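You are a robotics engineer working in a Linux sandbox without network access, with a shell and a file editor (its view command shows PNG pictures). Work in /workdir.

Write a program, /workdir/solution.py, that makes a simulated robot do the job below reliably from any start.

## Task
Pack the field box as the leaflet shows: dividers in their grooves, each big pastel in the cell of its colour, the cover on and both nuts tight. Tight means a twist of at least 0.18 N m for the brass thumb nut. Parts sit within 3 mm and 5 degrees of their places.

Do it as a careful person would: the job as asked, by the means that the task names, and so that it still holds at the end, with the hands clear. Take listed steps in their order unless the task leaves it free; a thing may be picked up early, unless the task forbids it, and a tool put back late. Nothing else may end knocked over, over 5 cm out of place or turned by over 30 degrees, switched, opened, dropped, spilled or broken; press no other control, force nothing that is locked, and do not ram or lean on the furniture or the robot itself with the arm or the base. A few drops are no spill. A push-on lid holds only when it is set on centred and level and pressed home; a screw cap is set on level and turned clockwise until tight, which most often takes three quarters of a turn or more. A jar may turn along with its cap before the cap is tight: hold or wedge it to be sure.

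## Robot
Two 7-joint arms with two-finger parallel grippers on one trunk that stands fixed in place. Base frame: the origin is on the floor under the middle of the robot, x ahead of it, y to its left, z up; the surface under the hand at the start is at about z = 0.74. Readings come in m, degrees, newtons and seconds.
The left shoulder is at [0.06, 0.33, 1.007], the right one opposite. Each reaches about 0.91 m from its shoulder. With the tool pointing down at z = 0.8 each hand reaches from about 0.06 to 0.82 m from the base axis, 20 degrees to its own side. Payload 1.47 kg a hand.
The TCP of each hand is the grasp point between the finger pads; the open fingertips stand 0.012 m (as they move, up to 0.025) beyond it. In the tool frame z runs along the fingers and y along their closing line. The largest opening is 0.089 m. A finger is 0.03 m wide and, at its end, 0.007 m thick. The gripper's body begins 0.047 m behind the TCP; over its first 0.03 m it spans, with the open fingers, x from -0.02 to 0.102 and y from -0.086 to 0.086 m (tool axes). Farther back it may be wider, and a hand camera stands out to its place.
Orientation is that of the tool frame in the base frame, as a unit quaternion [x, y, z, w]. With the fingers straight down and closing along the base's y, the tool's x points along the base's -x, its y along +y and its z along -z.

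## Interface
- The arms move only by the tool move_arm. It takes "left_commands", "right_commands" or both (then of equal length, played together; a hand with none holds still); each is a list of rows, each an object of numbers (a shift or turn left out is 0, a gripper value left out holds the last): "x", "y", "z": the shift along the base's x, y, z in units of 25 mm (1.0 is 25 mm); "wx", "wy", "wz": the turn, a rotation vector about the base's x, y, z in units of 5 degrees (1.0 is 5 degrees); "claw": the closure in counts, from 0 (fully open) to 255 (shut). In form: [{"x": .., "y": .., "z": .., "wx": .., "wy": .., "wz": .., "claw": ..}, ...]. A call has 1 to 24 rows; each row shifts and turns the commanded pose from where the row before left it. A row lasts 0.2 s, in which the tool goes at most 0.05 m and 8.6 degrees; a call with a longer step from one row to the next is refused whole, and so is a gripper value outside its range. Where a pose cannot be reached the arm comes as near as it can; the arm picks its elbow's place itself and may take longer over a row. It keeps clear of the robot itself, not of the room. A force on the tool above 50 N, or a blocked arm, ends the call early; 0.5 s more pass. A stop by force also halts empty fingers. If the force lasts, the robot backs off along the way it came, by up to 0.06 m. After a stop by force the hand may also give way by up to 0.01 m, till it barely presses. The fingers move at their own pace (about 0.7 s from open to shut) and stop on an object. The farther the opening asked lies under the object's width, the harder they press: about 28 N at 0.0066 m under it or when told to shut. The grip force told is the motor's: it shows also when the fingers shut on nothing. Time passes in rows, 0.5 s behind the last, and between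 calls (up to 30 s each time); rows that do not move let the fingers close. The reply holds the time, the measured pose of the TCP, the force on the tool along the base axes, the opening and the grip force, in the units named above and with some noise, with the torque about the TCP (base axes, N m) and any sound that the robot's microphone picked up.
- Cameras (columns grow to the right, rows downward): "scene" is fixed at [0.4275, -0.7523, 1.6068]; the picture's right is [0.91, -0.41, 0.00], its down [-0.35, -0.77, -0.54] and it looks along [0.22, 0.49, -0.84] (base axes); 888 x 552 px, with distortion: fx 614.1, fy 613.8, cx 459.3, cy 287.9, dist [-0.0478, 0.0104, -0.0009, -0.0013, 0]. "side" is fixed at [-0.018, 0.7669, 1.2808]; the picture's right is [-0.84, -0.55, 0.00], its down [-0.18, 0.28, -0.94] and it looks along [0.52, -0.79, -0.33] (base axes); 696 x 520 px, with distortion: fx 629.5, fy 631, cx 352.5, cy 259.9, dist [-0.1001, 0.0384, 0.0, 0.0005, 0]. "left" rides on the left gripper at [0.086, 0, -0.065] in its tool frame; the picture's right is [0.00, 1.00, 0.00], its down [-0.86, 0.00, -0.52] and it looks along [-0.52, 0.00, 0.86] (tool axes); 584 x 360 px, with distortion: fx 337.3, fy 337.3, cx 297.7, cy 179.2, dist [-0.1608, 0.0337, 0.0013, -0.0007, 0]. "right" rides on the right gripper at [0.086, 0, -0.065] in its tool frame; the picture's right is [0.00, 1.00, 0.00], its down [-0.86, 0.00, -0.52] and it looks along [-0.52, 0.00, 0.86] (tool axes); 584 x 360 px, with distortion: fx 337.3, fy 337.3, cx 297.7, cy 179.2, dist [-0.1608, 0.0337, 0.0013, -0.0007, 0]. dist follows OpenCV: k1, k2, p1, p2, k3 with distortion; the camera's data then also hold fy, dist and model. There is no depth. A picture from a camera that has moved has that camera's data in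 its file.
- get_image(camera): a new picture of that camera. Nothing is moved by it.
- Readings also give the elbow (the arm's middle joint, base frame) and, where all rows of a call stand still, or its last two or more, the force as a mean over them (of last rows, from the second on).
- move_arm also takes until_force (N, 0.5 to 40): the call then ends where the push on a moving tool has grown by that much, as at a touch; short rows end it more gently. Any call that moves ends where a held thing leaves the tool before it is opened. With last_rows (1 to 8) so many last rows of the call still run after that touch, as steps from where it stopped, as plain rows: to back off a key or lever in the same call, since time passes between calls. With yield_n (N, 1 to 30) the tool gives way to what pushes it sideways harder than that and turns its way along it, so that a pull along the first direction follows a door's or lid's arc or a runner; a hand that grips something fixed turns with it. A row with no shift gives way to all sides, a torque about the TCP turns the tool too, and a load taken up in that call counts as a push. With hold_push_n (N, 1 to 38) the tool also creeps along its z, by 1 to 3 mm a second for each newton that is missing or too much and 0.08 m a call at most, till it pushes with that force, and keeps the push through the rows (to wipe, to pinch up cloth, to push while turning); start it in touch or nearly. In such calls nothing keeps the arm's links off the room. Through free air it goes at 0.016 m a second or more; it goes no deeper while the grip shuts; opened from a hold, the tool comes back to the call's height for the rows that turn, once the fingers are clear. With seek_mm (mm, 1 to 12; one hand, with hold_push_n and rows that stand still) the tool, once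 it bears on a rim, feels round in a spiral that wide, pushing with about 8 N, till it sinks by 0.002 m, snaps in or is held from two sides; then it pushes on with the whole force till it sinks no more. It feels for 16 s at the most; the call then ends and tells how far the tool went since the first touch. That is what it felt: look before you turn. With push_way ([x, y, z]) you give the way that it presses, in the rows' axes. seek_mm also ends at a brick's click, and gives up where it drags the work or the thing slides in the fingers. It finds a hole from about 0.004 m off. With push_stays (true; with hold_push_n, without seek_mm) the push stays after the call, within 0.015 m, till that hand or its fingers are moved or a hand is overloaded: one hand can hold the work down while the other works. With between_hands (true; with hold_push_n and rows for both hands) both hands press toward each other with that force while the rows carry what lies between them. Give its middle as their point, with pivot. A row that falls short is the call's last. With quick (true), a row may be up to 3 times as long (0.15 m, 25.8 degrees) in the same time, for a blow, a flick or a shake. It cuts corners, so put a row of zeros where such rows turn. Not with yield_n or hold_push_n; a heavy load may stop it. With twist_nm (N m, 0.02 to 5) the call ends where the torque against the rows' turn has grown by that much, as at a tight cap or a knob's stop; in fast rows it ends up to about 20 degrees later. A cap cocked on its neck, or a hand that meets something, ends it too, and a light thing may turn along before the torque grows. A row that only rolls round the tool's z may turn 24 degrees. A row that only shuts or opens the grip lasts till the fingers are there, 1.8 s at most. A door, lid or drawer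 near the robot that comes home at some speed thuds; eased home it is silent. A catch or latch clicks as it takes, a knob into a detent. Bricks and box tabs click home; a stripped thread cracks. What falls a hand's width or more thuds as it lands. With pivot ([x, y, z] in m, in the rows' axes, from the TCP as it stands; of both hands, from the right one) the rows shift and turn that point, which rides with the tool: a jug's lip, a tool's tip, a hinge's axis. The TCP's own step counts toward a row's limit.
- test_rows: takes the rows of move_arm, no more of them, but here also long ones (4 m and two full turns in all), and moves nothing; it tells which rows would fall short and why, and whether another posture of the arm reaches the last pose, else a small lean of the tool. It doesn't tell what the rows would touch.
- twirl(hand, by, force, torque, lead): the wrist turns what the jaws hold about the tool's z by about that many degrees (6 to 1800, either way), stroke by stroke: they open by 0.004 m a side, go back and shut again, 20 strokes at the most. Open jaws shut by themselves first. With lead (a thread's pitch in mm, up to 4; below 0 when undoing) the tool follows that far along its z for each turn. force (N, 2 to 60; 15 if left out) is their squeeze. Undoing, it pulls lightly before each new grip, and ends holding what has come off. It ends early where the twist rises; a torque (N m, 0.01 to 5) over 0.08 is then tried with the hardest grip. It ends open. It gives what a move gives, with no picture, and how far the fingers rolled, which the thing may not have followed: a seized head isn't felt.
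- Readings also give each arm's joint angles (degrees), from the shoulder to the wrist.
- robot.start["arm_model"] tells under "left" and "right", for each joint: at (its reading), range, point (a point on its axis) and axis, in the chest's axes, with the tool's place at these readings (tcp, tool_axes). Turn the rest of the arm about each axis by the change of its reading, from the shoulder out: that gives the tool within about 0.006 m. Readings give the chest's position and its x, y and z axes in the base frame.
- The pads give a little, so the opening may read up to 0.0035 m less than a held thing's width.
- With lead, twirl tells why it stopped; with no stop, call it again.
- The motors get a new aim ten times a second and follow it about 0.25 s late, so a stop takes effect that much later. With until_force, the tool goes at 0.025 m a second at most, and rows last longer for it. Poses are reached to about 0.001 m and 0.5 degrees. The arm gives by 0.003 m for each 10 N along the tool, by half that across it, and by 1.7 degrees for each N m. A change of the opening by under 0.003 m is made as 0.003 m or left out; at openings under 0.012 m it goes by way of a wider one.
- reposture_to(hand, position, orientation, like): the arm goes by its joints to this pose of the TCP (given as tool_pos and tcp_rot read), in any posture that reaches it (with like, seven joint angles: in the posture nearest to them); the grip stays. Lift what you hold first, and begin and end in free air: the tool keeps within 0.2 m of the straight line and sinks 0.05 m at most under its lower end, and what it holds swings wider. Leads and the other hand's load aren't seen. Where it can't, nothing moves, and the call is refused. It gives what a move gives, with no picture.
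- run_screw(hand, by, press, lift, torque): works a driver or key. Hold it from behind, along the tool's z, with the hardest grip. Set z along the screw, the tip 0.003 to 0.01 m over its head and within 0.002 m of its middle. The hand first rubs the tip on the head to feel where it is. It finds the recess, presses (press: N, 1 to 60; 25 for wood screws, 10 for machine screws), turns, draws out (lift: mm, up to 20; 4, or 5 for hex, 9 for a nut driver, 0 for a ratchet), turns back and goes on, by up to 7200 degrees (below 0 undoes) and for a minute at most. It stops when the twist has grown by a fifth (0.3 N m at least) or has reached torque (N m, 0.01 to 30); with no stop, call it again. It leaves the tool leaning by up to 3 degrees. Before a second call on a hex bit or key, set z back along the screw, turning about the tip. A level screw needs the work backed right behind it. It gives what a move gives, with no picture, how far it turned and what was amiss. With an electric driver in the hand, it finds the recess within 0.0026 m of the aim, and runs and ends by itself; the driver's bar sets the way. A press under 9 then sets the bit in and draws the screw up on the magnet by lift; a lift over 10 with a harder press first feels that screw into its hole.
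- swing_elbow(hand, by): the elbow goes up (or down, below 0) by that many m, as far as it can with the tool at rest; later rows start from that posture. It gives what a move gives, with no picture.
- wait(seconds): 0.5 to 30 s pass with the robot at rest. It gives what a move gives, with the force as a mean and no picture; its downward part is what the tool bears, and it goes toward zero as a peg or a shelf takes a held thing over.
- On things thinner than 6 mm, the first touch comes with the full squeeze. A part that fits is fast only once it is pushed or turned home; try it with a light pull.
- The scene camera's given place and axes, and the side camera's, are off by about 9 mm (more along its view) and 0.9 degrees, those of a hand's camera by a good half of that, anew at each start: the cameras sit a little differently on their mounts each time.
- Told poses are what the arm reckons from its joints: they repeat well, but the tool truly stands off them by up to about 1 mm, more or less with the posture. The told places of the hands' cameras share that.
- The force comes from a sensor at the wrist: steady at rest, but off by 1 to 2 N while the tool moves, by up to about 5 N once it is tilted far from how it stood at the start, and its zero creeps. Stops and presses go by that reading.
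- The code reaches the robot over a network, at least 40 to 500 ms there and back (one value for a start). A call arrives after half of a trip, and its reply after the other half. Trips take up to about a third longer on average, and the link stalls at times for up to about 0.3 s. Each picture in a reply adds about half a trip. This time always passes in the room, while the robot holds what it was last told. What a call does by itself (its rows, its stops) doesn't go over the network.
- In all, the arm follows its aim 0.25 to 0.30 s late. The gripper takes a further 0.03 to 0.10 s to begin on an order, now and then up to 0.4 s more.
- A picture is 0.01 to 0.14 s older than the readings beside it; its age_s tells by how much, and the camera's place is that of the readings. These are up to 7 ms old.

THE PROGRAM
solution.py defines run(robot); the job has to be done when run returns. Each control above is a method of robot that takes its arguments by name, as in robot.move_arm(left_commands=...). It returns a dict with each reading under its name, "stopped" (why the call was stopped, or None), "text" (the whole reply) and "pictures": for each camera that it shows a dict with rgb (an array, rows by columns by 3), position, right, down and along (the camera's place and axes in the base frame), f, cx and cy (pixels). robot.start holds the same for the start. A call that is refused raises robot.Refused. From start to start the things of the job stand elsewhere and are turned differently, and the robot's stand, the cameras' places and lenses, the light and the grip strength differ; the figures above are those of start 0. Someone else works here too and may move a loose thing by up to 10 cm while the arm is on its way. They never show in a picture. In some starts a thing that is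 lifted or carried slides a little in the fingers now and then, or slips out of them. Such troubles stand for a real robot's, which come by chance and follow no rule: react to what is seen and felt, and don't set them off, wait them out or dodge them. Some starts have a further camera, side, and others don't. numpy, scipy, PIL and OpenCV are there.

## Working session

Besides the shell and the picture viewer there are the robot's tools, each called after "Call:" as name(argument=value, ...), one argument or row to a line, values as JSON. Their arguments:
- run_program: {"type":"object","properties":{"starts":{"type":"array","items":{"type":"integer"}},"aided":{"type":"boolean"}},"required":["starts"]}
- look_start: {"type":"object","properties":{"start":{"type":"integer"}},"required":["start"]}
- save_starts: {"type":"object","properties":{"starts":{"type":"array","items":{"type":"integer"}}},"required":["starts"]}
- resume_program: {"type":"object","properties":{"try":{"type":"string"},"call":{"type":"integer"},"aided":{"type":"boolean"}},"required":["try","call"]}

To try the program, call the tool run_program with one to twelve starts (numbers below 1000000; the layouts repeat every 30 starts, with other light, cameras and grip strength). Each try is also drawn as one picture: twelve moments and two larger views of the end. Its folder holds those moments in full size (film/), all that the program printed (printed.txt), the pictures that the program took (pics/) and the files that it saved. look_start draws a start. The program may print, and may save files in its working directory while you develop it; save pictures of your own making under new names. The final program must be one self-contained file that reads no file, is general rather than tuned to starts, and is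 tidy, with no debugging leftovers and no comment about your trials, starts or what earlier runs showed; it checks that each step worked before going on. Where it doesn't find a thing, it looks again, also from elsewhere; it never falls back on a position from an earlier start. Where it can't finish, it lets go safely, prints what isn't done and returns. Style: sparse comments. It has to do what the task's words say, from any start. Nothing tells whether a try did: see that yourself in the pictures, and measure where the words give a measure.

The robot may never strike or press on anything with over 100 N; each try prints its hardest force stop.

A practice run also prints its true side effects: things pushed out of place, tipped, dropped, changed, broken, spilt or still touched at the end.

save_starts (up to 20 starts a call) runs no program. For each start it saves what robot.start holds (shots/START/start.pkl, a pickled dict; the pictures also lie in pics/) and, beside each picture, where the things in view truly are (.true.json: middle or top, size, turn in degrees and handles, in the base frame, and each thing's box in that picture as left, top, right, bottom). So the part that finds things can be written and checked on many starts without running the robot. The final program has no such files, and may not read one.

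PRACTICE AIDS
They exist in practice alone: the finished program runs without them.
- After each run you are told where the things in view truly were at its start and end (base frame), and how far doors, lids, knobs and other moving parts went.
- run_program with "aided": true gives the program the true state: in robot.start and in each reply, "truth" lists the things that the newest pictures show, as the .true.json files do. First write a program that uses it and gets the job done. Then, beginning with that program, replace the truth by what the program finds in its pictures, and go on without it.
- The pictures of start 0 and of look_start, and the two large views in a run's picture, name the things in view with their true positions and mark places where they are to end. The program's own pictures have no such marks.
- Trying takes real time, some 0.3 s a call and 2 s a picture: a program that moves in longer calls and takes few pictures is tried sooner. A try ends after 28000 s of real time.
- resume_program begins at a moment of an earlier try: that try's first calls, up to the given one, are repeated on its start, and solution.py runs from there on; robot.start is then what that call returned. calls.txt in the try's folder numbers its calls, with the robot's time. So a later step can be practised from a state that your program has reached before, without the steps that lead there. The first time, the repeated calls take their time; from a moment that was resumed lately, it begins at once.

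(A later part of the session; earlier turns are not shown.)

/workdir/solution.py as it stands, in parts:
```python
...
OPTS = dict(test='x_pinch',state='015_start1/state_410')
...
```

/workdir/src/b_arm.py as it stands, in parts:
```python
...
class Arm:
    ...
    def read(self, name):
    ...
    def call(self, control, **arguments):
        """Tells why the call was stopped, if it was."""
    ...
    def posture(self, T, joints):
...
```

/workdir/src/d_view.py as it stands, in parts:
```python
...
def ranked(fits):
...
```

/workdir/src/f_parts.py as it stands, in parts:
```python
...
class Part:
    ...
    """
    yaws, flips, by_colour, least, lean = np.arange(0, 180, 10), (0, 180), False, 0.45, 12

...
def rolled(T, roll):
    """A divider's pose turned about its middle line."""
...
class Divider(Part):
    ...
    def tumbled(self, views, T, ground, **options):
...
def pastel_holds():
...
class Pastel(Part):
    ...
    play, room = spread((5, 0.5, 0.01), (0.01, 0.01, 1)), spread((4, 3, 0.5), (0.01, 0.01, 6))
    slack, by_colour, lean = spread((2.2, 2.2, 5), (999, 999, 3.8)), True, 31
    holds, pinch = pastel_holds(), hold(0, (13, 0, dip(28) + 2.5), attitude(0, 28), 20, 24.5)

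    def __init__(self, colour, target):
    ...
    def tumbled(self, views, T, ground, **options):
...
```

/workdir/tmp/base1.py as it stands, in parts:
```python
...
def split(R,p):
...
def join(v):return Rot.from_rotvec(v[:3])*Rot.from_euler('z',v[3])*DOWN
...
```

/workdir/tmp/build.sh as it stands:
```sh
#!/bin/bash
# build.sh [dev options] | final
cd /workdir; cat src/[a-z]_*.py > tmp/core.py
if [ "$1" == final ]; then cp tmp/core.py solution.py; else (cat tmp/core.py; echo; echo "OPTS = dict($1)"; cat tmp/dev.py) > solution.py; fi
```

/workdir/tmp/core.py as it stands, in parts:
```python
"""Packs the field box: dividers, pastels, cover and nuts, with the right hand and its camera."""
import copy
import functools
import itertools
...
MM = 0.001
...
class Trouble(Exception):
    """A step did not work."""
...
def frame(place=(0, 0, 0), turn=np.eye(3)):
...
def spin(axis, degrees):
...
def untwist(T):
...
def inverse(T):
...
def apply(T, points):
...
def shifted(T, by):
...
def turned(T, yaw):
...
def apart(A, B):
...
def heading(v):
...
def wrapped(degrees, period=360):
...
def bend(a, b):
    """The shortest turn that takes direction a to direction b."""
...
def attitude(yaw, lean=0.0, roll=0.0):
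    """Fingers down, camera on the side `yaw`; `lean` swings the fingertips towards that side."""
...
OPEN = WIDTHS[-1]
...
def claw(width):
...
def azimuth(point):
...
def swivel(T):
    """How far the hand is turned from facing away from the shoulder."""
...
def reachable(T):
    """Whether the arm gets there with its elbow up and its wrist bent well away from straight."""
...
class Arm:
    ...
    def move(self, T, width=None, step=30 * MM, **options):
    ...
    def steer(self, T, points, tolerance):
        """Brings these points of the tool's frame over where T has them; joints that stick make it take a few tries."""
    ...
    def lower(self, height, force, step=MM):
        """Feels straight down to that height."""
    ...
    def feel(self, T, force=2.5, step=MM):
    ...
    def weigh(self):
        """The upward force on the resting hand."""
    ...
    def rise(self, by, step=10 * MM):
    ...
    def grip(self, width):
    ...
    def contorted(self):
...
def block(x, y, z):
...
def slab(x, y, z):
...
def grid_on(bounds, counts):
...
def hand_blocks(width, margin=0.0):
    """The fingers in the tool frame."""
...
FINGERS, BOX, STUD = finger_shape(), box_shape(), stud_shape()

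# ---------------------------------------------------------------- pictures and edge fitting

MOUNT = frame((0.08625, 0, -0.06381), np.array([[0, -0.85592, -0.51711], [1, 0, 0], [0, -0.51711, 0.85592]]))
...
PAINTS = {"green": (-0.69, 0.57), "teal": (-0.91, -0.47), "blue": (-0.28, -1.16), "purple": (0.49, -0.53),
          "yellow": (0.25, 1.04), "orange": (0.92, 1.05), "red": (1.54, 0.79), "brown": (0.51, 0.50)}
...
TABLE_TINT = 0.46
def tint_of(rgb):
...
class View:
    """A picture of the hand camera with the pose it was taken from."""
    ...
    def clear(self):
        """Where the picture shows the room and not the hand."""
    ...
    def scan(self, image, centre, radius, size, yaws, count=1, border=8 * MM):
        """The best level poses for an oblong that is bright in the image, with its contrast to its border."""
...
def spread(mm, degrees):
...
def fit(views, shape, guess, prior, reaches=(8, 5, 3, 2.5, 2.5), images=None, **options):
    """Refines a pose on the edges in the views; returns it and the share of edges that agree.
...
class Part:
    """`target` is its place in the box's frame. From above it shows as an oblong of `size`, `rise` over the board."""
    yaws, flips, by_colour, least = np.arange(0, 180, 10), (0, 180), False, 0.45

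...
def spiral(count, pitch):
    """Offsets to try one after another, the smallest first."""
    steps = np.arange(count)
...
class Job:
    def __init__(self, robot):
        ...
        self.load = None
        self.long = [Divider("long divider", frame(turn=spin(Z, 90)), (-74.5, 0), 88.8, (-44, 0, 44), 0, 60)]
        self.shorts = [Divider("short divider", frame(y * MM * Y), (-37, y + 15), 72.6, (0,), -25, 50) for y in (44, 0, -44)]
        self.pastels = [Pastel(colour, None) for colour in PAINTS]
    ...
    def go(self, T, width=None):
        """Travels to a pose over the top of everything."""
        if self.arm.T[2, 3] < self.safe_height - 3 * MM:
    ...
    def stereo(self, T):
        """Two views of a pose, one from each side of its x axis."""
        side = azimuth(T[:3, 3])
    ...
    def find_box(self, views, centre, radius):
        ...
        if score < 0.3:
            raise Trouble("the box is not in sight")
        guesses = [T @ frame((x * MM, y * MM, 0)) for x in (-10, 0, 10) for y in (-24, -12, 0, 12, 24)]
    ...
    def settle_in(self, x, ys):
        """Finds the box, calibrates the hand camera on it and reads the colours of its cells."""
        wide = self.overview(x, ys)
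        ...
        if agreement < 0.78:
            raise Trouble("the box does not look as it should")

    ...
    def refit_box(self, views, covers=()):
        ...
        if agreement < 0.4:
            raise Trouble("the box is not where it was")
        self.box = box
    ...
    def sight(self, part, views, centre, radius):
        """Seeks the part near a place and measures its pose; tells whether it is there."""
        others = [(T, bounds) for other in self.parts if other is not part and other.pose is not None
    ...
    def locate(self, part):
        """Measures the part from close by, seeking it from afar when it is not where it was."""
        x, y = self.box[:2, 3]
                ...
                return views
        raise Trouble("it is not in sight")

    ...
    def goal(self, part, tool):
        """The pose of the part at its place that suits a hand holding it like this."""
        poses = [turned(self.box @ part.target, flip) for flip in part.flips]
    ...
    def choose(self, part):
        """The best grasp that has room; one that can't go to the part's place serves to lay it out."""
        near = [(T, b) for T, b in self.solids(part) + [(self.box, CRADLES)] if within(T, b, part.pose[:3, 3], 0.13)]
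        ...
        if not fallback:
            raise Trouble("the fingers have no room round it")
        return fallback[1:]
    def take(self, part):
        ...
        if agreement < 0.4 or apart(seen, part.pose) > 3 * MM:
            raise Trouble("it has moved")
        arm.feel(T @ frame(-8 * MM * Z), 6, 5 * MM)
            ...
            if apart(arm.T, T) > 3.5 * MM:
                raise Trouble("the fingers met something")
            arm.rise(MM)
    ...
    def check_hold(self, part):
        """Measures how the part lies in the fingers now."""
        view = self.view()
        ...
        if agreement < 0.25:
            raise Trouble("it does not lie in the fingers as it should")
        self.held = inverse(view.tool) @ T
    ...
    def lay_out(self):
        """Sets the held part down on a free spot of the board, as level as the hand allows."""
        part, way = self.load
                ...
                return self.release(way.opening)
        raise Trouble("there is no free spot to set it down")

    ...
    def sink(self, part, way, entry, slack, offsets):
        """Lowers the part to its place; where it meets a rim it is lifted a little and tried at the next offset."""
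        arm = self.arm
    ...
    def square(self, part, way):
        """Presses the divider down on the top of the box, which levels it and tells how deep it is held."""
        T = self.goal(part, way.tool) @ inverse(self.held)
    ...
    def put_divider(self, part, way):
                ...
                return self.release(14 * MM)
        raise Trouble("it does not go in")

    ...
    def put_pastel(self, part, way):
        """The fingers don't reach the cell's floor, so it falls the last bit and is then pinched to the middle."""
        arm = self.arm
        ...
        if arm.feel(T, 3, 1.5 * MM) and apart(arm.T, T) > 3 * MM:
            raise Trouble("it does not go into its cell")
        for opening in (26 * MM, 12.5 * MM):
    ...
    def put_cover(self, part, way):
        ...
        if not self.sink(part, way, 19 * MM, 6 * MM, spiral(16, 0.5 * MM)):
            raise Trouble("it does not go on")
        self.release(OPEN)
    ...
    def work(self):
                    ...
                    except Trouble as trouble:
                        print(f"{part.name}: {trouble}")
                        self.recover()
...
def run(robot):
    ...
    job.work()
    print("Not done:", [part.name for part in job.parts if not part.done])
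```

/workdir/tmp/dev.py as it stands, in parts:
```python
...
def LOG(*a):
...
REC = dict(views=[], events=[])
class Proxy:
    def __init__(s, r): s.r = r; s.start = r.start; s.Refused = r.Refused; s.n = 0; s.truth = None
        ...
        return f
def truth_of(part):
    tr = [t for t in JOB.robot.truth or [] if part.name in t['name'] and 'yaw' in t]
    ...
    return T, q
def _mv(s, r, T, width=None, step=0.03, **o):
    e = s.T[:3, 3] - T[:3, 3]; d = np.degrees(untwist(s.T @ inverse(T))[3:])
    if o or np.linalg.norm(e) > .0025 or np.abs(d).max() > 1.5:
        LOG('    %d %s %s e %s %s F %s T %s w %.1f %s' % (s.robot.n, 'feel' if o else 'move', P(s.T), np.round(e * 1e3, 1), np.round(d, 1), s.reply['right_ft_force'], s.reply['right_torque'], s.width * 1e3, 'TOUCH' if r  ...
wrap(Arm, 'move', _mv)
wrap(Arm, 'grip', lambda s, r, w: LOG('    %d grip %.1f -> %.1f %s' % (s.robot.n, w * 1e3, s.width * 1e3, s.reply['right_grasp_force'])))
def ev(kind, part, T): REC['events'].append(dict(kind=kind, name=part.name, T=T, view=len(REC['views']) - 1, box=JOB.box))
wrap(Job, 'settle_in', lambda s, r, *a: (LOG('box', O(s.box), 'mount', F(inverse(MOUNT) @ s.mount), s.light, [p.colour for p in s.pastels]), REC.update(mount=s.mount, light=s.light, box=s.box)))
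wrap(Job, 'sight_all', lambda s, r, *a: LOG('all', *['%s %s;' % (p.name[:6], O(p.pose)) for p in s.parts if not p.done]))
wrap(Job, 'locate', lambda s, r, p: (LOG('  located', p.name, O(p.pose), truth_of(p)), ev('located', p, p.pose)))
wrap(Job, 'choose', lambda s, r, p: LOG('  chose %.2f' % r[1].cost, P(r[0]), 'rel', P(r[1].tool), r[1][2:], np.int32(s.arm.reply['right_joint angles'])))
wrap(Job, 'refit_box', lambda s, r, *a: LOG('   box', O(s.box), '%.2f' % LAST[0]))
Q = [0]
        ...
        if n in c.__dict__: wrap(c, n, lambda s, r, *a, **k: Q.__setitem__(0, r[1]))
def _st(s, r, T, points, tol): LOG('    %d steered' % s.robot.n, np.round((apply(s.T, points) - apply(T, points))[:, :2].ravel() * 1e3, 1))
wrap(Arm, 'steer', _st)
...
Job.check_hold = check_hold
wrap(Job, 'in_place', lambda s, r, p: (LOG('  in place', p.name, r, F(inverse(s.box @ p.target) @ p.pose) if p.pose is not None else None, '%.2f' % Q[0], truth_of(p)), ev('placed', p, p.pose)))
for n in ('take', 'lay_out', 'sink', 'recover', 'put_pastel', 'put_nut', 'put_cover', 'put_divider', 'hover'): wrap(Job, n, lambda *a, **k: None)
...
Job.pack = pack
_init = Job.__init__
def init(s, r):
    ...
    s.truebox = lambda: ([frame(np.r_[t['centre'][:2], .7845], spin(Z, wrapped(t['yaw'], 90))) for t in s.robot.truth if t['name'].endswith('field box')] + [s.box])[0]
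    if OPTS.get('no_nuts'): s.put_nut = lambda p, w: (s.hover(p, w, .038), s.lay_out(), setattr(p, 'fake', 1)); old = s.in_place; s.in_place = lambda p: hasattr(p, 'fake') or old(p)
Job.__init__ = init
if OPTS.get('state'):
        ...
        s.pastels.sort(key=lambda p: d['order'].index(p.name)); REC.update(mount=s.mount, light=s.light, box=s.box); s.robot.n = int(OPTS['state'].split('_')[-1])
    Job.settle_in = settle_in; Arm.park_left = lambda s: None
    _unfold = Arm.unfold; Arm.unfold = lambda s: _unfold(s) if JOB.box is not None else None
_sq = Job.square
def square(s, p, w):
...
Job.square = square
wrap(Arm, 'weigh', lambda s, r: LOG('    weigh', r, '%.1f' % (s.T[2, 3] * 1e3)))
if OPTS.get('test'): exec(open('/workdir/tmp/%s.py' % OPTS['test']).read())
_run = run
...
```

```bash
cd /workdir && cat > src/g_job.py <<'EOF'


# ---------------------------------------------------------------- the job

PARKED = np.array([0.35, 0.4, 1.0])
HANDOVER = frame((0.55, -0.05, 0.94), spin(Z, -90))


def spiral(count, pitch):
    """Offsets to try one after another, the smallest first."""
    steps = np.arange(count)
    return pitch * np.sqrt(steps)[:, None] * np.c_[np.cos(2.4 * steps), np.sin(2.4 * steps), 0 * steps]


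class Job:
    def __init__(self, robot):
        self.robot, self.arm, self.helper = robot, Arm(robot, "right"), Arm(robot, "left")
        self.mount, self.light, self.box, self.box_lost = MOUNT, (128.0, 1.0), None, False
        self.load = self.held = None
        self.long = [Divider("long divider", frame(turn=spin(Z, 90)), (-74.5, 0), 88.8, (-44, 0, 44), 0, 60)]
        self.shorts = [Divider("short divider", frame(y * MM * Y), (-37, y + 15), 72.6, (0,), -25, 50) for y in (44, 0, -44)]
        self.pastels = [Pastel(colour, None) for colour in PAINTS]
        self.cover = Cover("cover", frame(6 * MM * Z))
        self.nuts = [Nut("nut", frame((0, y * MM, 13.5 * MM))) for y in (-100, 100)]
        self.parts = [self.cover, *self.pastels, *self.long, *self.shorts, *self.nuts]

    # ---- moving and looking

    @property
    def safe_height(self):
        if self.box is None:
            return 0.95
        tops = [apply(T, grid_on(bounds, (2, 2, 2)))[:, 2].max() for T, bounds in self.solids(self.load and self.load[0])]
        return max(self.box[2, 3] + 66 * MM, max(tops) + 34 * MM)

    def go(self, T, width=None):
        """Travels to a pose over the top of everything."""
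        height = self.safe_height
        if self.arm.T[2, 3] < height - 3 * MM:
            self.arm.rise(height - self.arm.T[2, 3], 15 * MM)
        over = shifted(T, max(height - T[2, 3], 0) * Z)
        self.arm.move(over, width)
        if over[2, 3] > T[2, 3] + MM:
            self.arm.move(T, step=15 * MM)

    def unfold(self):
        """Brings the right arm into its elbow-up posture, high over the table."""
        self.arm.rise(max(0.95 - self.arm.T[2, 3], 0), 30 * MM)
        self.arm.posture(frame((0.58, -0.25, 0.98), attitude(0)), (9, 12, 0, 100, 0, 65, 9))

    def view(self):
        picture = self.robot.get_image(camera="right")["pictures"]["right"]
        return View(picture, self.arm.width, self.mount, self.light)

    def look(self, point, distance, yaw, lean, aside=0.0):
        T = outlook(np.asarray(point, float), distance, yaw, lean, aside)
        self.go(shifted(T, max(self.safe_height - T[2, 3], 0) * Z), OPEN)
        return self.view()

    def overview(self, x, ys):
        return [self.look((x, y, 0.74), 0.42, 0, 31) for y in ys]

    def stereo(self, T, distance=0.185):
        """Two views of a pose, one from each side of its x axis."""
        side = azimuth(T[:3, 3])
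        yaw = side + wrapped(heading(T[:3, 1] if abs(T[2, 0]) > 0.9 else np.cross(Z, T[:3, 0])) - 90 - side, 180)
        return [self.look(T[:3, 3], distance, yaw, 12, aside) for aside in (-0.07, 0.07)]

    # ---- the box

    def find_box(self, views, centre, radius):
        found = []
        for view in views:
            level = view.image.mean(2)
            dark = np.clip(2.2 - 2.4 * level / np.percentile(level, 65), 0, 1).astype(np.float32)
            found += scan([view], [dark], centre, radius, (0.16, 0.22), np.arange(-45, 46, 3), border=12 * MM)
        T, score = best(found)
        if score < 0.3:
            raise Trouble("the box is not in sight")
        guesses = [T @ frame((x * MM, y * MM, 0)) for x in (-10, 0, 10) for y in (-24, -12, 0, 12, 24)]
        return best(fit(views, BOX, guess, spread((10, 10, 4), (0.01, 0.01, 4)), (12, 8, 5, 3)) for guess in guesses)[0]

    def settle_in(self, x, ys):
        """Finds the box, calibrates the hand camera on it and reads the colours of its cells."""
        wide = self.overview(x, ys)
        self.mount = mount_from_fingers(wide)
        for view in wide:
            view.mount = self.mount
        self.box = self.find_box(wide, np.array([x, np.mean(ys), 0.784]), 0.4)
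        close = [self.look(self.box[:3, 3], 0.23, 0, 28)]
        self.box = self.find_box(close, self.box[:3, 3], 0.06)
        close += [self.look(self.box[:3, 3], 0.2, yaw, lean) for yaw, lean in ((80, 15), (135, 10), (0, 5), (-90, 15), (-125, 15))]
        self.mount, self.box, agreement = calibrate(wide + close, self.box)
        if agreement < 0.78:
            raise Trouble("the box does not look as it should")

        def colours(views, bounds):
            points = apply(self.box, grid_on(bounds, (30, 30, 2)))
            return np.concatenate([view.colours(points) for view in views])

        white = np.median(colours(wide, block((-210, -95), (-370, 370), (-33, -33))), 0)
        table = np.median(tint_of(colours(wide, block((-300, -225), (-370, 370), (-44, -44))) / white), 0)
        self.light = white, np.clip(TABLE_TINT / np.linalg.norm(table), 0.7, 1.5)
        smudges = []
        for cell in CELLS:
            tints = self.light[1] * tint_of(colours(close[:1], slab(14, 7, (-25, -25)) + cell) / white)
            smudges.append(tints.mean(0))
        misfit = np.linalg.norm(np.array([PAINTS[p.colour] for p in self.pastels])[:, None] - 1.3 * np.array(smudges), axis=2)
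        for pastel, cell in zip(self.pastels, linear_sum_assignment(misfit ** 2)[1]):
            pastel.target = frame(CELLS[cell] + (FLOOR + pastel.rise) * Z)
        self.pastels.sort(key=lambda pastel: tuple(-pastel.target[:2, 3]))
        for view in wide:
            view.light = self.light
        self.sight_all(wide)

    def refit_box(self, views, covers=()):
        box, agreement = fit(views, BOX, self.box, spread((3, 3, 0.5), (0.001, 0.001, 1)), (7, 4, 2.5, 2.5), covers=covers)
        self.box_lost = agreement < 0.4
        if self.box_lost:
            raise Trouble("the box is not where it was")
        self.box = box

    def refind_box(self):
        views = [self.look(self.box[:3, 3], 0.3, 0, 25, aside) for aside in (-0.08, 0.08)]
        self.box = self.find_box(views, self.box[:3, 3], 0.13)
        self.refit_box(self.stereo(self.box))

    def ground(self, points):
        return np.array([self.box[2, 3] + (FLOOR if within(self.box, BATTENS, point) else
                                           BOARD if within(self.box, PACKING_BOARD, point) else TABLE) for point in points])

    def solids(self, skip=None):
        solids = [(self.box, bounds) for bounds in (PACKING_BOARD, BATTENS, CRADLES, *WALLS, *STUDS)]
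        solids += [(part.home, part.stand) for part in self.long + self.shorts if part.home is not None]
        return solids + [solid for part in self.parts if part is not skip for solid in part.solids()]

    def covers(self, skip):
        """What can hide a part that lies in the box."""
        return [(self.box, WALLS)] + [(part.pose, part.bulk) for part in self.long + self.shorts if part.done and part is not skip]

    # ---- finding the parts

    def taken(self, part, place):
        """Whether what shows at this place is something else."""
        if apply(inverse(self.box), place)[0] > PACKING_BOARD[1, 0] + 30 * MM:
            return True
        others = [other for other in self.parts if other is not part and other.pose is not None]
        if part.strayed is not None:
            return any((np.abs(apply(inverse(other.pose), place) - bounds.mean(0)) < np.ptp(bounds, axis=0) / 2 + 2 * MM).all()
                       for other in others for bounds in other.bulk[-1:])
        solids = [(other.pose, other.bulk[-1]) for other in others]
        solids += [(other.home, other.stand) for other in self.long + self.shorts if other is not part and other.home is not None]
        return within(self.box, BATTENS, place, -5 * MM) or any(within(*solid, place, 4 * MM) for solid in solids)

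    def sight(self, part, views, centre, radius):
        """Seeks the part near a place and measures its pose; tells whether it is there."""
        strayed, masks = part.strayed is not None, part.masks(views)
        sweeps = [(views, masks, height * MM) for height in range(-52, 34, 11)] if strayed else [([v], [m], BOARD) for v, m in zip(views, masks)]
        found = [f for seen, images, height in sweeps
                 for f in scan(seen, images, np.r_[centre[:2], self.box[2, 3] + height + part.rise], radius, part.size, part.yaws, 8)]
        results, tried, least = [], [], 0.2 if strayed else 0.3
        for T, score in ranked(found):
            if score < least or len(tried) == 4 + 4 * strayed or self.taken(part, T[:3, 3]) or strayed and any(apart(T, t) < 15 * MM for t in tried):
                continue
            tried.append(T)
            T, agreement = part.tumbled(views, T, self.ground, covers=self.covers(part)) if strayed else part.measure(views, T, self.ground)
            if agreement > part.least and not self.taken(part, apply(T, part.bulk[-1].mean(0))):
                results.append((T, score * agreement ** 2))
                least = max(least, 0.8 * score * agreement)
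        if not results:
            return False
        part.pose = best(results)[0]
        if isinstance(part, Divider) and not strayed:
            part.home = part.pose
        return True

    def sight_all(self, views):
        for part in self.parts:
            if part.pose is None and part.strayed is None:
                self.sight(part, views, apply(self.box, (-0.1, 0, 0)), 0.5)

    def search(self, part, attempt):
        """Seeks a part round where it was lost, or all over the table."""
        x, y = self.box[:2, 3]
        if part.strayed is not None and attempt % 2 == 0:
            centre = np.r_[part.strayed[:2], self.box[2, 3] + BOARD]
            views = [self.look(centre, 0.27, yaw + 20 * attempt, 15, aside) for yaw, aside in ((0, -0.08), (0, 0.08), (-70, 0))]
            return self.sight(part, views, centre, 0.17)
        near, ys = ((0.1, (-0.3, 0, 0.27)), (0.2, (0.2, -0.1, -0.4)), (0.04, (-0.4, -0.15, 0.15)))[attempt % 3]
        views = self.overview(x - near, y + np.array(ys))
        self.sight_all(views)
        if part.pose is None:
            part.strayed = self.box[:3, 3] if part.strayed is None else part.strayed
            self.sight(part, views, apply(self.box, (-0.1, 0, 0)), 0.5)

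    def locate(self, part):
        """Measures the part from close by, seeking it from afar when it is not where it was."""
        attempts = itertools.count()
        for _ in range(7):
            if part.pose is None:
                self.search(part, next(attempts))
            if part.pose is None:
                continue
            before = part.pose
            views = self.stereo(before)
            if not self.sight(part, views, before[:3, 3], 0.03) and not self.sight(part, views, before[:3, 3], 0.13):
                part.pose = None
            elif apart(before, part.pose) < 20 * MM:
                for other in self.pastels + self.nuts:
                    if other is not part and not other.done and other.pose is not None and apart(other.pose, part.pose) < 85 * MM:
                        self.sight(other, views, other.pose[:3, 3], 0.03)
                return
        raise Trouble("it is not in sight")

    def check(self, part, views, leniency=1.0):
        """Measures whether the part sits at its place."""
        target = self.box @ part.target
        T, agreement = part.at(views, target, covers=self.covers(part))
        part.pose, part.strayed = T if agreement > 0.45 else None, target[:3, 3]
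        part.done = agreement > 0.45 and (np.abs(untwist(inverse(target) @ T)) < leniency * part.slack).all()

    def into_box(self, T):
        """Two views that see over the box's far wall."""
        views = self.stereo(shifted(T, -35 * MM * X))
        self.refit_box(views)
        return views

    def review(self):
        """Looks over all that is in the box once more."""
        for x in (36 * MM, -36 * MM):
            views = self.into_box(self.box @ frame(x * X))
            for part in [pastel for pastel in self.pastels if pastel.target[0, 3] * x > 0] + (self.long + self.shorts) * (x > 0):
                self.check(part, views, 1.3)

    def near_place(self, part):
        return part.pose is not None and apart(part.pose, self.box @ part.target) < 12 * MM

    # ---- taking a part

    def goal(self, part, tool):
        """The pose of the part at its place that suits a hand holding it like this."""
        poses = [turned(self.box @ part.target, flip) for flip in part.flips]
        poses = [T for T in poses if reachable(T @ tool) and reachable(shifted(T @ tool, 25 * MM * Z))]
        return min(poses, key=lambda T: abs(swivel(T @ tool) + 20), default=None)

    def choose(self, part):
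        """The best grasp that has room; one that can't go to the part's place serves to lay it out."""
        near = [(T, bounds) for T, bounds in self.solids(part) if within(T, bounds, part.pose[:3, 3], 0.2)]
        relief, options = Relief(self.box, near), []
        for pose, way in part.grasps():
            T = pose @ way.tool
            if T[2, 2] < -0.4:
                options.append((way.cost + abs(swivel(T)) / 300, T, way))
        fallback = None
        for cost, T, way in sorted(options, key=lambda option: option[0]):
            if fallback and cost > fallback[0] + 4:
                break
            if not reachable(T) or not reachable(T @ frame(-50 * MM * Z)) or relief.room(T, way.opening, way.width) < 0.8 * MM - way.further / 2:
                continue
            if way.final and self.goal(part, way.tool) is not None:
                return T, way
            fallback = fallback or (cost, T, way._replace(final=False))
        if not fallback:
            raise Trouble("the fingers have no room round it")
        return fallback[1:]

    def reach_for(self, T, way):
        """Feels the last stretch to a grasp."""
        arm = self.arm
        arm.feel(T @ frame(-8 * MM * Z), 6, 5 * MM)
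        if arm.feel(T @ frame(way.further * Z), 3, 1.5 * MM):
            if apart(arm.T, T) > 3.5 * MM:
                raise Trouble("the fingers met something")
            arm.rise(MM)

    def seize(self, part, way, T):
        arm = self.arm
        arm.seize(way.width)
        self.load, self.held = (part, way), inverse(arm.T) @ T @ inverse(way.tool)
        if way.final:
            self.held = frame(self.held[:3, 3] * (1, 0, 1), bend(self.held[:3, 1], inverse(way.tool)[:3, 1]) @ self.held[:3, :3])

    def take(self, part):
        T, way = self.choose(part)
        self.go(T @ frame(-50 * MM * Z), way.opening)
        seen, agreement = part.follow([self.view()], part.pose, spread(3, 1), (10, 6, 4, 2.5), covers=self.covers(part))
        if agreement < 0.35 or apart(seen, part.pose) > 3 * MM:
            raise Trouble("it has moved")
        self.reach_for(T, way)
        self.seize(part, way, T)

    def cell_of(self, part):
        """The pose at the middle of the cell that a pastel lies in, if any."""
        place = apply(inverse(self.box), part.pose[:3, 3])
        for cell in CELLS:
            if isinstance(part, Pastel) and (np.abs(place - cell) < (8 * MM, 14 * MM, 1)).all() and place[2] < -11 * MM:
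                return self.box @ frame((place[0], cell[1], FLOOR + part.rise))
        return None

    def pinch(self, part, pose):
        """Grips a pastel in a cell by its back; one that lies against a wall is first drawn to the middle."""
        arm = self.arm
        way = max(part.pinches, key=lambda way: reachable(pose @ way.tool) + 2 * (self.goal(part, way.tool) is not None))
        T = pose @ way.tool
        self.go(shifted(T, 20 * MM * Z), way.opening)
        for _ in range(5):
            arm.lower(T[2, 3] - 2 * MM, 2.5)
            if arm.T[2, 3] < T[2, 3] + 3 * MM:
                break
            arm.grip(12.5 * MM)
            arm.grip(way.opening)
        self.seize(part, way, T)

    def stand_up(self, part):
        """Rights a divider that is held by its edges: the left hand takes its end, rolls it and hands it back."""
        arm, helper, way = self.arm, self.helper, part.holds[2]
        flat = min((rolled(HANDOVER, roll) for roll in (90, -90)), key=lambda T: (T @ inverse(self.held))[2, 2])
        end = flat @ part.by_end.tool
        helper.posture(end @ frame(-70 * MM * Z), (-8, 40, 27, 109, 92, 66, 31 + 90 * np.sign(end[0, 0])))
        helper.grip(part.by_end.opening)
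        self.go(flat @ inverse(self.held))
        if helper.feel(end, 5, 5 * MM):
            raise Trouble("the left hand met it")
        helper.seize(part.by_end.width)
        self.release(40 * MM, 60 * MM)
        helper.move(HANDOVER @ part.by_end.tool)
        T = helper.T @ inverse(part.by_end.tool) @ way.tool
        arm.move(T @ frame(-50 * MM * Z), way.opening)
        self.reach_for(T, way)
        self.seize(part, way, T)
        self.park_helper()

    def park_helper(self):
        helper = self.helper
        helper.grip(30 * MM)
        helper.move(helper.T @ frame(-70 * MM * Z), step=15 * MM)
        helper.posture(frame(PARKED, attitude(0)), (-14, -10, 0, 110, 0, 70, -14))

    def check_hold(self, part):
        """Measures how the part lies in the fingers now."""
        view = self.view()
        T, agreement = part.in_hand(view, view.tool @ self.held)
        if agreement < 0.25:
            raise Trouble("it does not lie in the fingers as it should")
        self.held = inverse(view.tool) @ T
        return view, [(T, part.bulk)]

    def release(self, opening, back=28 * MM):
        part, _ = self.load
        part.pose, self.load = self.arm.T @ self.held, None
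        self.arm.grip(opening)
        self.arm.move(self.arm.T @ frame(-back * Z), step=7 * MM)

    def lay_out(self):
        """Sets the held part down on a free spot of the board, as level as the hand allows."""
        part, way = self.load
        relief = Relief(self.box, self.solids(part))
        spots = apply(self.box, grid_on(block((-188, -98), (-330, 330), (-33, -33)), (10, 45, 2))[::2])
        spots = spots[relief.heights(spots, 38 * MM) < spots[:, 2] + MM]
        spots = sorted(spots, key=lambda spot: np.linalg.norm(spot - self.arm.T[:3, 3]))
        level = Rotation.from_matrix(part.levelling(self.arm.T @ self.held)).as_rotvec(degrees=True)
        for share, spot, yaw in itertools.product(np.linspace(1, 0, 11), spots[::2], (90, -90, 60, -60, 0, 120, -120)):
            turn = spin(level, share) @ self.arm.T[:3, :3]
            turn = spin(Z, yaw + 90 - heading(turn[:, 1])) @ turn
            if turn[2, 0] < -0.52 or turn[2, 2] > -0.5:
                continue
            T = frame(spot - turn @ self.held[:3, 3], turn)
            points = apply(T @ self.held, part.shape.points)
            T[2, 3] += spot[2] - points[:, 2].min()
            if relief.heights(points, 20 * MM).max() > spot[2] + MM or not reachable(T) or not reachable(shifted(T, 70 * MM * Z)):
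                continue
            room = relief.room(T, way.opening, way.width)
            if room > -6 * MM:
                T = shifted(T, max(-room, 0) * Z)
                self.go(shifted(T, 12 * MM * Z))
                self.arm.feel(shifted(T, -4 * MM * Z))
                part.strayed = spot
                return self.release(way.opening)
        raise Trouble("there is no free spot to set it down")

    def put_back(self):
        """Returns the held part to where it came from."""
        part, way = self.load
        pose = part.home if isinstance(part, Divider) and way.final and part.home is not None else part.pose
        T = min((turned(pose, flip) @ inverse(self.held) for flip in (0, 180)), key=lambda T: abs(swivel(T)))
        self.go(shifted(T, 25 * MM * Z))
        self.arm.feel(shifted(T, -2 * MM * Z))
        part.strayed = pose[:3, 3]
        self.release(way.opening)

    # ---- putting the parts in place

    def hover(self, part, way, height):
        """Brings the part over its place and looks at both."""
        self.go(shifted(self.goal(part, way.tool) @ inverse(self.held), height * Z))
        view, covers = self.check_hold(part)
        if isinstance(part, (Divider, Pastel)):
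            self.refit_box([view], covers)
        return view, covers

    def sink(self, part, way, entry, slack, offsets):
        """Lowers the part to its place; where it meets a rim it is lifted a little and tried at the next offset."""
        arm = self.arm
        goal = self.goal(part, way.tool) @ inverse(self.held)
        for offset in offsets:
            T = shifted(goal, goal[:3, :3] @ offset * (1, 1, 0) + (entry + 2 * MM) * Z)
            arm.move(T, step=3 * MM)
            arm.steer(T, apply(self.held, part.guides), 0.3 * MM)
            free = arm.weigh()
            if arm.lower(T[2, 3] - 5 * MM, 2, 0.9 * MM) or arm.weigh() > free + 0.8:
                arm.rise(4 * MM, 2 * MM)
                continue
            arm.lower(goal[2, 3] - 5 * MM, 3)
            entry = arm.T[2, 3] - goal[2, 3]
            if entry < slack:
                return True
        return False

    def square(self, part, way):
        """Presses the divider down on the top of the box, which levels it and tells how deep it is held."""
        T = self.goal(part, way.tool) @ inverse(self.held)
        T = frame(apply(self.box, np.r_[part.rest, 0]) * (1, 1, 0) + (T[2, 3] + 25 * MM) * Z, T[:3, :3])
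        self.go(shifted(T, 14 * MM * Z))
        if not self.arm.lower(T[2, 3] - 18 * MM, 9, 2 * MM) or self.arm.T[2, 3] < T[2, 3] - 5 * MM:
            raise Trouble("it does not lie in the fingers as it should")
        pose = self.arm.T @ self.held
        self.held = inverse(self.arm.T) @ frame(np.r_[pose[:2, 3], self.box[2, 3] + 25 * MM], part.levelling(pose) @ pose[:3, :3])

    def put_divider(self, part, way):
        for offsets in np.split(spiral(12, 0.3 * MM), 4):
            self.square(part, way)
            self.hover(part, way, 33 * MM)
            if self.sink(part, way, 25 * MM, 2 * MM, offsets):
                self.release(14 * MM)
                views = self.stereo(self.box @ part.target)
                self.refit_box(views)
                return self.check(part, views)
        raise Trouble("it does not go in")

    def put_pastel(self, part, way):
        """The fingers don't reach the cell's floor, so it falls the last bit and is then pinched to the middle."""
        arm = self.arm
        self.hover(part, way, 38 * MM)
        T = self.goal(part, way.tool) @ inverse(self.held)
        ribs = np.concatenate([grid_on(bounds, (2, 2, 2)) for bounds in hand_blocks(way.width)[1::3]])
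        T[2, 3] += self.box[2, 3] - MM - apply(T, ribs)[:, 2].min()
        arm.move(shifted(T, 22 * MM * Z), step=4 * MM)
        if arm.feel(T, 3, 1.5 * MM) and apart(arm.T, T) > 5 * MM:
            raise Trouble("it does not go into its cell")
        for opening in (25.5 * MM, 12.5 * MM):
            arm.grip(opening)
            arm.weigh()
        self.release(25 * MM)
        self.check(part, self.into_box(self.box @ part.target))

    def put_cover(self, part, way):
        self.hover(part, way, 28 * MM)
        if not self.sink(part, way, 19 * MM, 6 * MM, spiral(16, 0.5 * MM)):
            raise Trouble("it does not go on")
        self.release(OPEN)
        self.check(part, self.stereo(self.box @ part.target))

    def put_nut(self, part, way):
        view, covers = self.hover(part, way, 36 * MM)
        stud, _ = fit([view], STUD, self.box @ part.target, spread((1, 1, 0.01), 0.001), (8, 5, 3, 2.5), covers=covers)
        part.target = inverse(self.box) @ stud
        if not self.sink(part, way, 13 * MM, 11 * MM, spiral(12, 0.4 * MM)):
            raise Trouble("it does not go on its stud")
        self.release(way.opening, 0)
        self.tighten(part, 6 * MM)

    def tighten(self, part, height):
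        """Turns a nut down from that height until it is tight, setting the hand straight every second turn."""
        arm, way = self.arm, part.turning
        T = self.goal(part, way.tool) @ way.tool
        for turns in range(0, 12, 2):
            arm.move(shifted(T, max(height - turns * MM, MM) * Z), way.opening, 3 * MM)
            stopped = arm.call("twirl", hand="right", by=720, torque=0.25, lead=1.0)
            if stopped:
                break
        arm.grip(way.opening)
        arm.rise(28 * MM, 7 * MM)
        self.check(part, self.stereo(self.box @ part.target))
        part.done = part.done and "torque" in (stopped or "")

    def retighten(self, part):
        """Backs off a nut that sits on its stud, which frees one that is cocked, and turns it down again."""
        way = part.turning
        height = np.clip(part.pose[2, 3] - (self.box @ part.target)[2, 3], MM, 8 * MM)
        T = shifted(self.goal(part, way.tool) @ way.tool, height * Z)
        self.go(T @ frame(-25 * MM * Z), way.opening)
        self.reach_for(T, way)
        self.arm.call("twirl", hand="right", by=-450, lead=-1.0)
        self.tighten(part, min(height + MM, 6 * MM))

    # ---- the course of the work

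    def advance(self, part, put):
        """One go at bringing a part to its place, or to where it can be taken better."""
        if self.arm.contorted():
            self.unfold()
        if self.box_lost:
            self.refind_box()
        if not self.near_place(part):
            self.locate(part)
        if isinstance(part, Nut) and self.near_place(part):
            return self.retighten(part)
        cell = self.cell_of(part)
        if cell is None:
            self.take(part)
        else:
            self.pinch(part, cell)
        self.arm.rise(14 * MM, 4 * MM)
        if isinstance(part, Divider) and self.load[1].width > 20 * MM:
            self.stand_up(part)
        return put(*self.load) if self.load[1].final else self.lay_out()

    def recover(self, part):
        """Sets down what the hands still hold and gets them clear."""
        arm, helper = self.arm, self.helper
        for set_down in (self.lay_out, self.put_back)[isinstance(part, Cover) or isinstance(part, Divider) and bool(self.load) and self.load[1].final:]:
            if arm.holding:
                with contextlib.suppress(Trouble):
                    set_down()
        if self.load:
            part.pose, part.strayed, self.load = None, (arm.T @ self.held)[:3, 3], None
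        elif helper.T[2, 2] > -0.5 or self.near_place(part):
            part.pose, part.strayed = None, part.pose[:3, 3]
        if arm.holding:
            arm.grip(arm.width + 8 * MM)
        arm.rise(max(self.safe_height - arm.T[2, 3], 0))
        if helper.T[2, 2] > -0.5:
            self.park_helper()

    def pack(self, parts, put):
        """Works on each of the parts until it is seen at its place; tells whether all are."""
        for _, part, _ in itertools.product(range(2), parts, range(6)):
            if not part.done:
                try:
                    self.advance(part, put)
                except Trouble as trouble:
                    print(f"{part.name}: {trouble}")
                    with contextlib.suppress(Trouble):
                        self.recover(part)
        return all(part.done for part in parts)

    def prepare(self):
        for x, ys in ((0.63, (-0.55, -0.25, 0.05)), (0.68, (0.0, -0.2, -0.45)), (0.57, (-0.5, -0.2, 0.1))):
            try:
                self.helper.move(frame(PARKED, self.helper.T[:3, :3]))
                self.unfold()
                return self.settle_in(x, ys)
            except Trouble as trouble:
                print(f"box: {trouble}")
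                self.box = None
        raise Trouble("the box was not found")

    def fill(self):
        stages = (self.long, self.put_divider), (self.shorts, self.put_divider), (self.pastels, self.put_pastel)
        for _ in range(4):
            if not all(self.pack(*stage) for stage in stages):
                return False
            with contextlib.suppress(Trouble):
                self.review()
                if all(part.done for parts, _ in stages for part in parts):
                    return True
        return False

    def work(self):
        self.prepare()
        if self.fill() and self.pack([self.cover], self.put_cover):
            self.pack(self.nuts, self.put_nut)


def run(robot):
    job = Job(robot)
    try:
        job.work()
    except Trouble as trouble:
        print(trouble)
    undone = [part.name for part in job.parts if not part.done]
    print("Not done: " + ", ".join(undone) if undone else "The field box is packed.")
EOF
cat > tmp/e1.py <<'EOF'
from ed import *
sub(G, "import copy\n", "import contextlib\nimport copy\n")
sub(P, "yaws, flips, by_colour, least, lean = np.arange(0, 180, 10), (0, 180), False, 0.45, 12", "yaws, flips, by_colour, least = np.arange(0, 180, 10), (0, 180), False, 0.45")
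sub(P, '''    slack, by_colour, lean = spread((2.2, 2.2, 5), (999, 999, 3.8)), True, 31
    holds, pinch = pastel_holds(), hold(0, (13, 0, dip(28) + 2.5), attitude(0, 28), 20, 24.5)
''', '''    slack, by_colour, holds = spread((2.2, 2.2, 5), (999, 999, 3.8)), True, pastel_holds()
    pinches = [hold(0, (12 * np.sign(lean), 0, dip(lean) + 3), attitude(0, lean), 20.5, 24.5) for lean in (28, 22, -24, 16)]
''')
between(E, "GRID = ", "BATTENS", "")
between(D, "class Proxy:", "def truth_of", '''RNG = np.random.default_rng(OPTS.get('seed', 0) + int(time.time()) * (not OPTS.get('seed')))
class Proxy:
    def __init__(s, r): s.r = r; s.start = r.start; s.Refused = r.Refused; s.n = 0; s.truth = None; s.fuse = None; s.was = None
    def __getattr__(s, k):
        def f(**a):
            s.n += 1
            if k == 'move_arm' and JOB.load and JOB.arm.holding and 'right_commands' in a and 'until_force' not in a and OPTS.get('drop'):
                part = JOB.load[0]; kind = type(part).__name__
                if s.was is not JOB.load:
                    s.was = JOB.load; n = getattr(part, 'drops', 0)
                    s.fuse = RNG.integers(5, 28) if RNG.random() < OPTS['drop'].get(kind, 0) and n < OPTS.get('most', 1) else None
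                rows = a['right_commands']
                if s.fuse is not None:
                    if s.fuse < len(rows) or len(rows) > 3 and (JOB.near_target() if s.fuse < 99 else 0):
                        i = min(s.fuse, len(rows) - 1); rows = [dict(r) for r in rows[:i + 3]]; rows[i].update(claw(min(JOB.arm.width + .012, OPEN))); s.fuse = None
                        part.drops = getattr(part, 'drops', 0) + 1
                        s.r.move_arm(right_commands=rows); s.n += 1; a = dict(right_commands=[claw(0)]); LOG('  ** forced drop of', part.name, 'row', i, 'of', len(rows))
                    else: s.fuse -= len(rows)
            r = getattr(s.r, k)(**a)
            if r.get('truth') and k == 'get_image': s.truth = r['truth']['things'] if isinstance(r['truth'], dict) else r['truth']
            if k == 'get_image':
                p = dict(r['pictures']['right']); p['png'] = cv2.imencode('.png', p.pop('rgb'))[1]
                REC['views'].append(dict(call=s.n, pic=p, truth=s.truth, width=JOB.arm.width))
            elif k not in ('move_arm', 'wait'): LOG('      %d %s %s t=%.0f' % (s.n, k, r.get('stopped'), r.get('time_s', 0)), r[a.get('hand', 'right') + '_tool_pos'], np.int32(r[a.get('hand', 'right') + '_joint angles']), [l for l in r['text'].split('\\n') if 'roll' in l or 'strok' in l])
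            elif r.get('stopped') and 'as was asked' not in r['stopped']: LOG('      %d STOP' % s.n, r['stopped'])
            for l in r.get('text', '').split('\\n'):
                if 'sound' in l or 'heard' in l or 'microph' in l: LOG('      %d HEARD' % s.n, l)
            return r
        return f
Job.near_target = lambda s: np.linalg.norm((s.arm.T[:3, 3] - (s.box @ s.load[0].target)[:3, 3])[:2]) < .03 and s.arm.T[2, 3] > .845
''')
between(D, "def _mv(", "wrap(Arm, 'move'", '''def _mv(s, r, T, width=None, step=0.03, **o):
    e = s.T[:3, 3] - T[:3, 3]; d = np.degrees(untwist(s.T @ inverse(T))[3:])
    if r or np.linalg.norm(e) > .0025 or np.abs(d).max() > 1.5 or s.side == 'left':
        LOG('    %d %s %s %s e %s %s F %s w %.1f %s' % (s.robot.n, s.side[0], 'feel' if o else 'move', P(s.T), np.round(e * 1e3, 1), np.round(d, 1), s.read('ft_force'), s.width * 1e3, 'TOUCH' if r else ''), np.int32(s.read('joint angles')) if not o else '')
''')
between(D, "wrap(Arm, 'grip'", "def ev(", '''wrap(Arm, 'grip', lambda s, r, w: LOG('    %d %s grip %.1f -> %.1f F %s z %.1f' % (s.robot.n, s.side[0], w * 1e3, s.width * 1e3, s.read('ft_force'), s.T[2, 3] * 1e3)))
''')
between(D, "wrap(Job, 'sight_all'", "wrap(Job, 'locate'", '''wrap(Job, 'sight_all', lambda s, r, *a: LOG('all; missing', [p.name for p in s.parts if p.pose is None]))
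_sight = Job.sight
def sight(s, p, views, centre, radius):
    t = time.process_time(); before = p.pose; r = _sight(s, p, views, centre, radius)
    if p.strayed is not None or not r:
        LOG('   sight', p.name, 'strayed' * (p.strayed is not None), len(views), 'views to', len(REC['views']) - 1, 'r', radius, O(p.pose) if r else None, truth_of(p) if r else '', 'cpu %.0f' % (time.process_time() - t))
        REC['events'].append(dict(kind='sight', name=p.name, part=s.parts.index(p), T=p.pose if r else None, view=len(REC['views']) - 1, n=len(views), centre=centre, radius=radius, box=s.box, state=state(s), before=before))
    return r
Job.sight = sight
def state(s): return [{k: getattr(p, k) for k in ('pose', 'done', 'home', 'target', 'strayed') if hasattr(p, k)} for p in s.parts]
''')
between(D, "wrap(Job, 'in_place'", "_init = Job", '''wrap(Job, 'check', lambda s, r, p, *a: (LOG('  in place', p.name, p.done, F(inverse(s.box @ p.target) @ p.pose) if p.pose is not None else None, '%.2f' % Q[0], truth_of(p)), ev('placed', p, p.pose)))
for n in ('take', 'lay_out', 'sink', 'recover', 'put_pastel', 'put_nut', 'put_cover', 'put_divider', 'hover', 'stand_up', 'pinch', 'put_back', 'review', 'retighten'): wrap(Job, n, lambda *a, **k: None)
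_advance = Job.advance
def advance(s, part, *a):
    LOG('== %s call %d t=%.0f real=%.0f' % (part.name, s.robot.n, s.arm.reply['time_s'], time.time() - T0))
    pickle.dump(dict(mount=s.mount, light=s.light, box=s.box, order=[p.name for p in s.pastels], parts=state(s)), open('state_%d.pkl' % s.robot.n, 'wb'))
    if time.time() - T0 > OPTS.get('limit', 4000): raise SystemError('limit')
    try: return _advance(s, part, *a)
    except Trouble as e:
        if not hasattr(e, 'said'): LOG('  !!', e)
        raise
Job.advance = advance
''')
between(D, "    if OPTS.get('no_nuts')", "Job.__init__ = init", '''    if OPTS.get('no_twirl'): s.tighten = lambda p, h: (s.arm.rise(.03), setattr(p, 'done', True), LOG('  nut on', truth_of(p)))
    if OPTS.get('only'):
        for p in s.parts:
            if type(p).__name__ not in OPTS['only']: p.skip = True
''')
between(D, "    Job.settle_in = settle_in;", "_sq = Job", '''    Job.prepare = lambda s: settle_in(s)
if OPTS.get('only'):
    _pack = Job.pack
    Job.pack = lambda s, parts, put: type(parts[0]).__name__ in OPTS['only'] and _pack(s, parts, put) or all(p.done for p in parts)
''')
sub(D, "wrap(Arm, 'weigh', lambda s, r: LOG('    weigh', r, '%.1f' % (s.T[2, 3] * 1e3)))\n", "")
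sub(D, "LOG('    %d steered' % s.robot.n, np.round((apply(s.T, points) - apply(T, points))[:, :2].ravel() * 1e3, 1))", "LOG('    %d steered' % s.robot.n, np.round((apply(s.T, points) - apply(T, points))[:, :2].ravel() * 1e3, 1), '%.1f' % (s.T[2, 3] * 1e3))")
sub(D, "wrap(Job, 'refit_box', lambda s, r, *a: LOG('   box', O(s.box), '%.2f' % LAST[0]))", "wrap(Job, 'refit_box', lambda s, r, *a: LAST[0] < .7 and LOG('   box', O(s.box), '%.2f' % LAST[0]))")
EOF
cd tmp && python e1.py && cd .. && bash tmp/build.sh "only=['Divider'],drop=dict(Divider=1),limit=900" && python -c "
import runpy; m=runpy.run_path('tmp/core.py'); print(len(m['Divider'].holds), m['Divider'].holds[2], len(m['Pastel'].holds))" && cat tmp/t2[0-2].py | head -60
```

```text
588 Hold(cost=0.4, tool=array([[ 0.99756405,  0.        ,  0.06975647,  0.02025808],
       [ 0.        , -1.        ,  0.        ,  0.        ],
       [ 0.06975647,  0.        , -0.99756405,  0.0109106 ],
       [ 0.        ,  0.        ,  0.        ,  1.        ]]), width=0.004, opening=0.02, final=True, further=0.0) 1792
from rec import *
ims=[]
R=Rec('011_start19')
E=[e for e in R.events if e['kind']=='held' and 'pastel' in e['name']]
for e in E[:4]:
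    v=R.view(e['view']); v.rgb=255*(v.rgb/255)**.7
    ims.append(drawn(v,[],2,(190,110,410,360)))
E=[e for e in R.events if e['kind']=='placed' and 'pastel' in e['name']]
v=R.view(E[-1]['view']); v.rgb=255*(v.rgb/255)**.7
print([(t['name'],t['centre'],t.get('yaw'),t.get('tilt'),t.get('size')) for t in v.truth if 'pastel' in t['name']])
a=drawn(v,[],2); v=R.view(E[-1]['view']-1); v.rgb=255*(v.rgb/255)**.7
sheet(ims,4,'a.png'); sheet([a,drawn(v,[],2)],2,'b.png')
from rec import *
R=Rec('011_start19')
S=pastel_shape()
for e in R.events:
    if 'pastel' not in e['name'] or e['kind']!='located': continue
    V=[R.view(e['view']-1),R.view(e['view'])]; p=Pastel(e['name'].split()[0],None)
    t=[t for v in V for t in v.truth if e['name'] in t['name']][-1]
    T0,q=p.measure(V,e['T']); out=[]
    for vs,im in ((V,p.masks(V)),(V,None),(V+V,p.masks(V)+[None,None])):
        T,q=fit(vs,S,T0,spread(5,(.01,15,5)),(5,4,3,2.5),im)
        out.append('%s p%.1f %.2f'%(np.round((T[:3,3]-t['centre'])*1e3,1),90-angle(T[:3,0],Z),q))
    print(e['name'][:6],*out)
DIV=[slab(2,88,(-25,0))]+[block((-72,72),(y-2,y+2),(-25,0)) for y in (-44,0,44)]
for e in R.events:
    if 'pastel' not in e['name'] or e['kind']!='placed': continue
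    V=[R.view(e['view']-1),R.view(e['view'])]; p=Pastel(e['name'].split()[0],None); p.shape=S
    t=[t for v in V for t in v.truth if e['name'] in t['name']][-1]
    cell=min(CELLS,key=lambda c:np.linalg.norm(apply(e['box'],c)-t['centre']))
    G=e['box']@frame(cell+(FLOOR+9.3*MM)*Z); cov=[(e['box'],WALLS+DIV)]
    out=[]
    for vs,im in ((V,p.masks(V)),(V,None),(V+V,p.masks(V)+[None,None])):
        T,q=max((fit(vs,S,G@frame(y*MM*Y),spread((4,3,.5),(.01,.01,6)),(9,6,4,3,2.5),im,covers=cov) for y in (-8,-4,0,4,8)),key=lambda f:f[1])
        out.append('%s y%.1f %.2f'%(np.round((T[:3,3]-t['centre'])*1e3,1),wrapped(heading(T[:3,0])-t['yaw'],180),q))
    print(e['name'][:6],np.round((t['centre']-G[:3,3])*1e3,1),*out)
from rec import *
import time
L=Divider("long divider",None,(0,0),88.8,(-44,0,44),0,60); S=Divider("short divider",None,(0,0),72.6,(0,),-25,50)
_s=Divider.slide; Q=[]
def sl(s,*a,**k):
    r=_s(s,*a,**k); Q.append(r[1]); return r
Divider.slide=sl
for run in (0,1,5,10,19,23):
    R=Rec('011_start%d'%run); n=0
    for i,e in enumerate(R.events):
        if 'divider' not in e['name'] or e['kind']!='located': continue
        n+=1
        if n>(6 if run in (23,19) else 3): break
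        V=[R.view(e['view']-1),R.view(e['view'])]
        t=min([t for v in V for t in v.truth if 'divider' in t['name']],key=lambda t:np.linalg.norm(t['centre']-e['T'][:3,3]))
        p,o=(L,S) if 'long' in t['name'] else (S,L); G=shifted(e['T']@frame(.007*X+.002*Y),-.015*Z); t0=time.time()
        Q.clear(); T,q=p.measure(V,G); t1=time.time(); _,q2=o.measure(V,G)
        s='%d %s %s %.2f (%.2f) other %.2f (%.2f) %.1fs'%(run,t['name'][:5],np.round((T[:3,3]-.0125*Z-t['centre'])*1e3,1),q,Q[0],q2,Q[2],t1-t0)
        h=R.events[i+1] if i+1<len(R.events) else None
        if h and h['kind']=='held':
            v=R.view(h['view']); shift=0 if p is L else .02
            G=v.tool@inverse(frame((shift,0,.011),attitude(0))); T,q=p.in_hand(v,G); s+=' held %s %.2f'%(F(inverse(G)@T),q)
        print(s)
```

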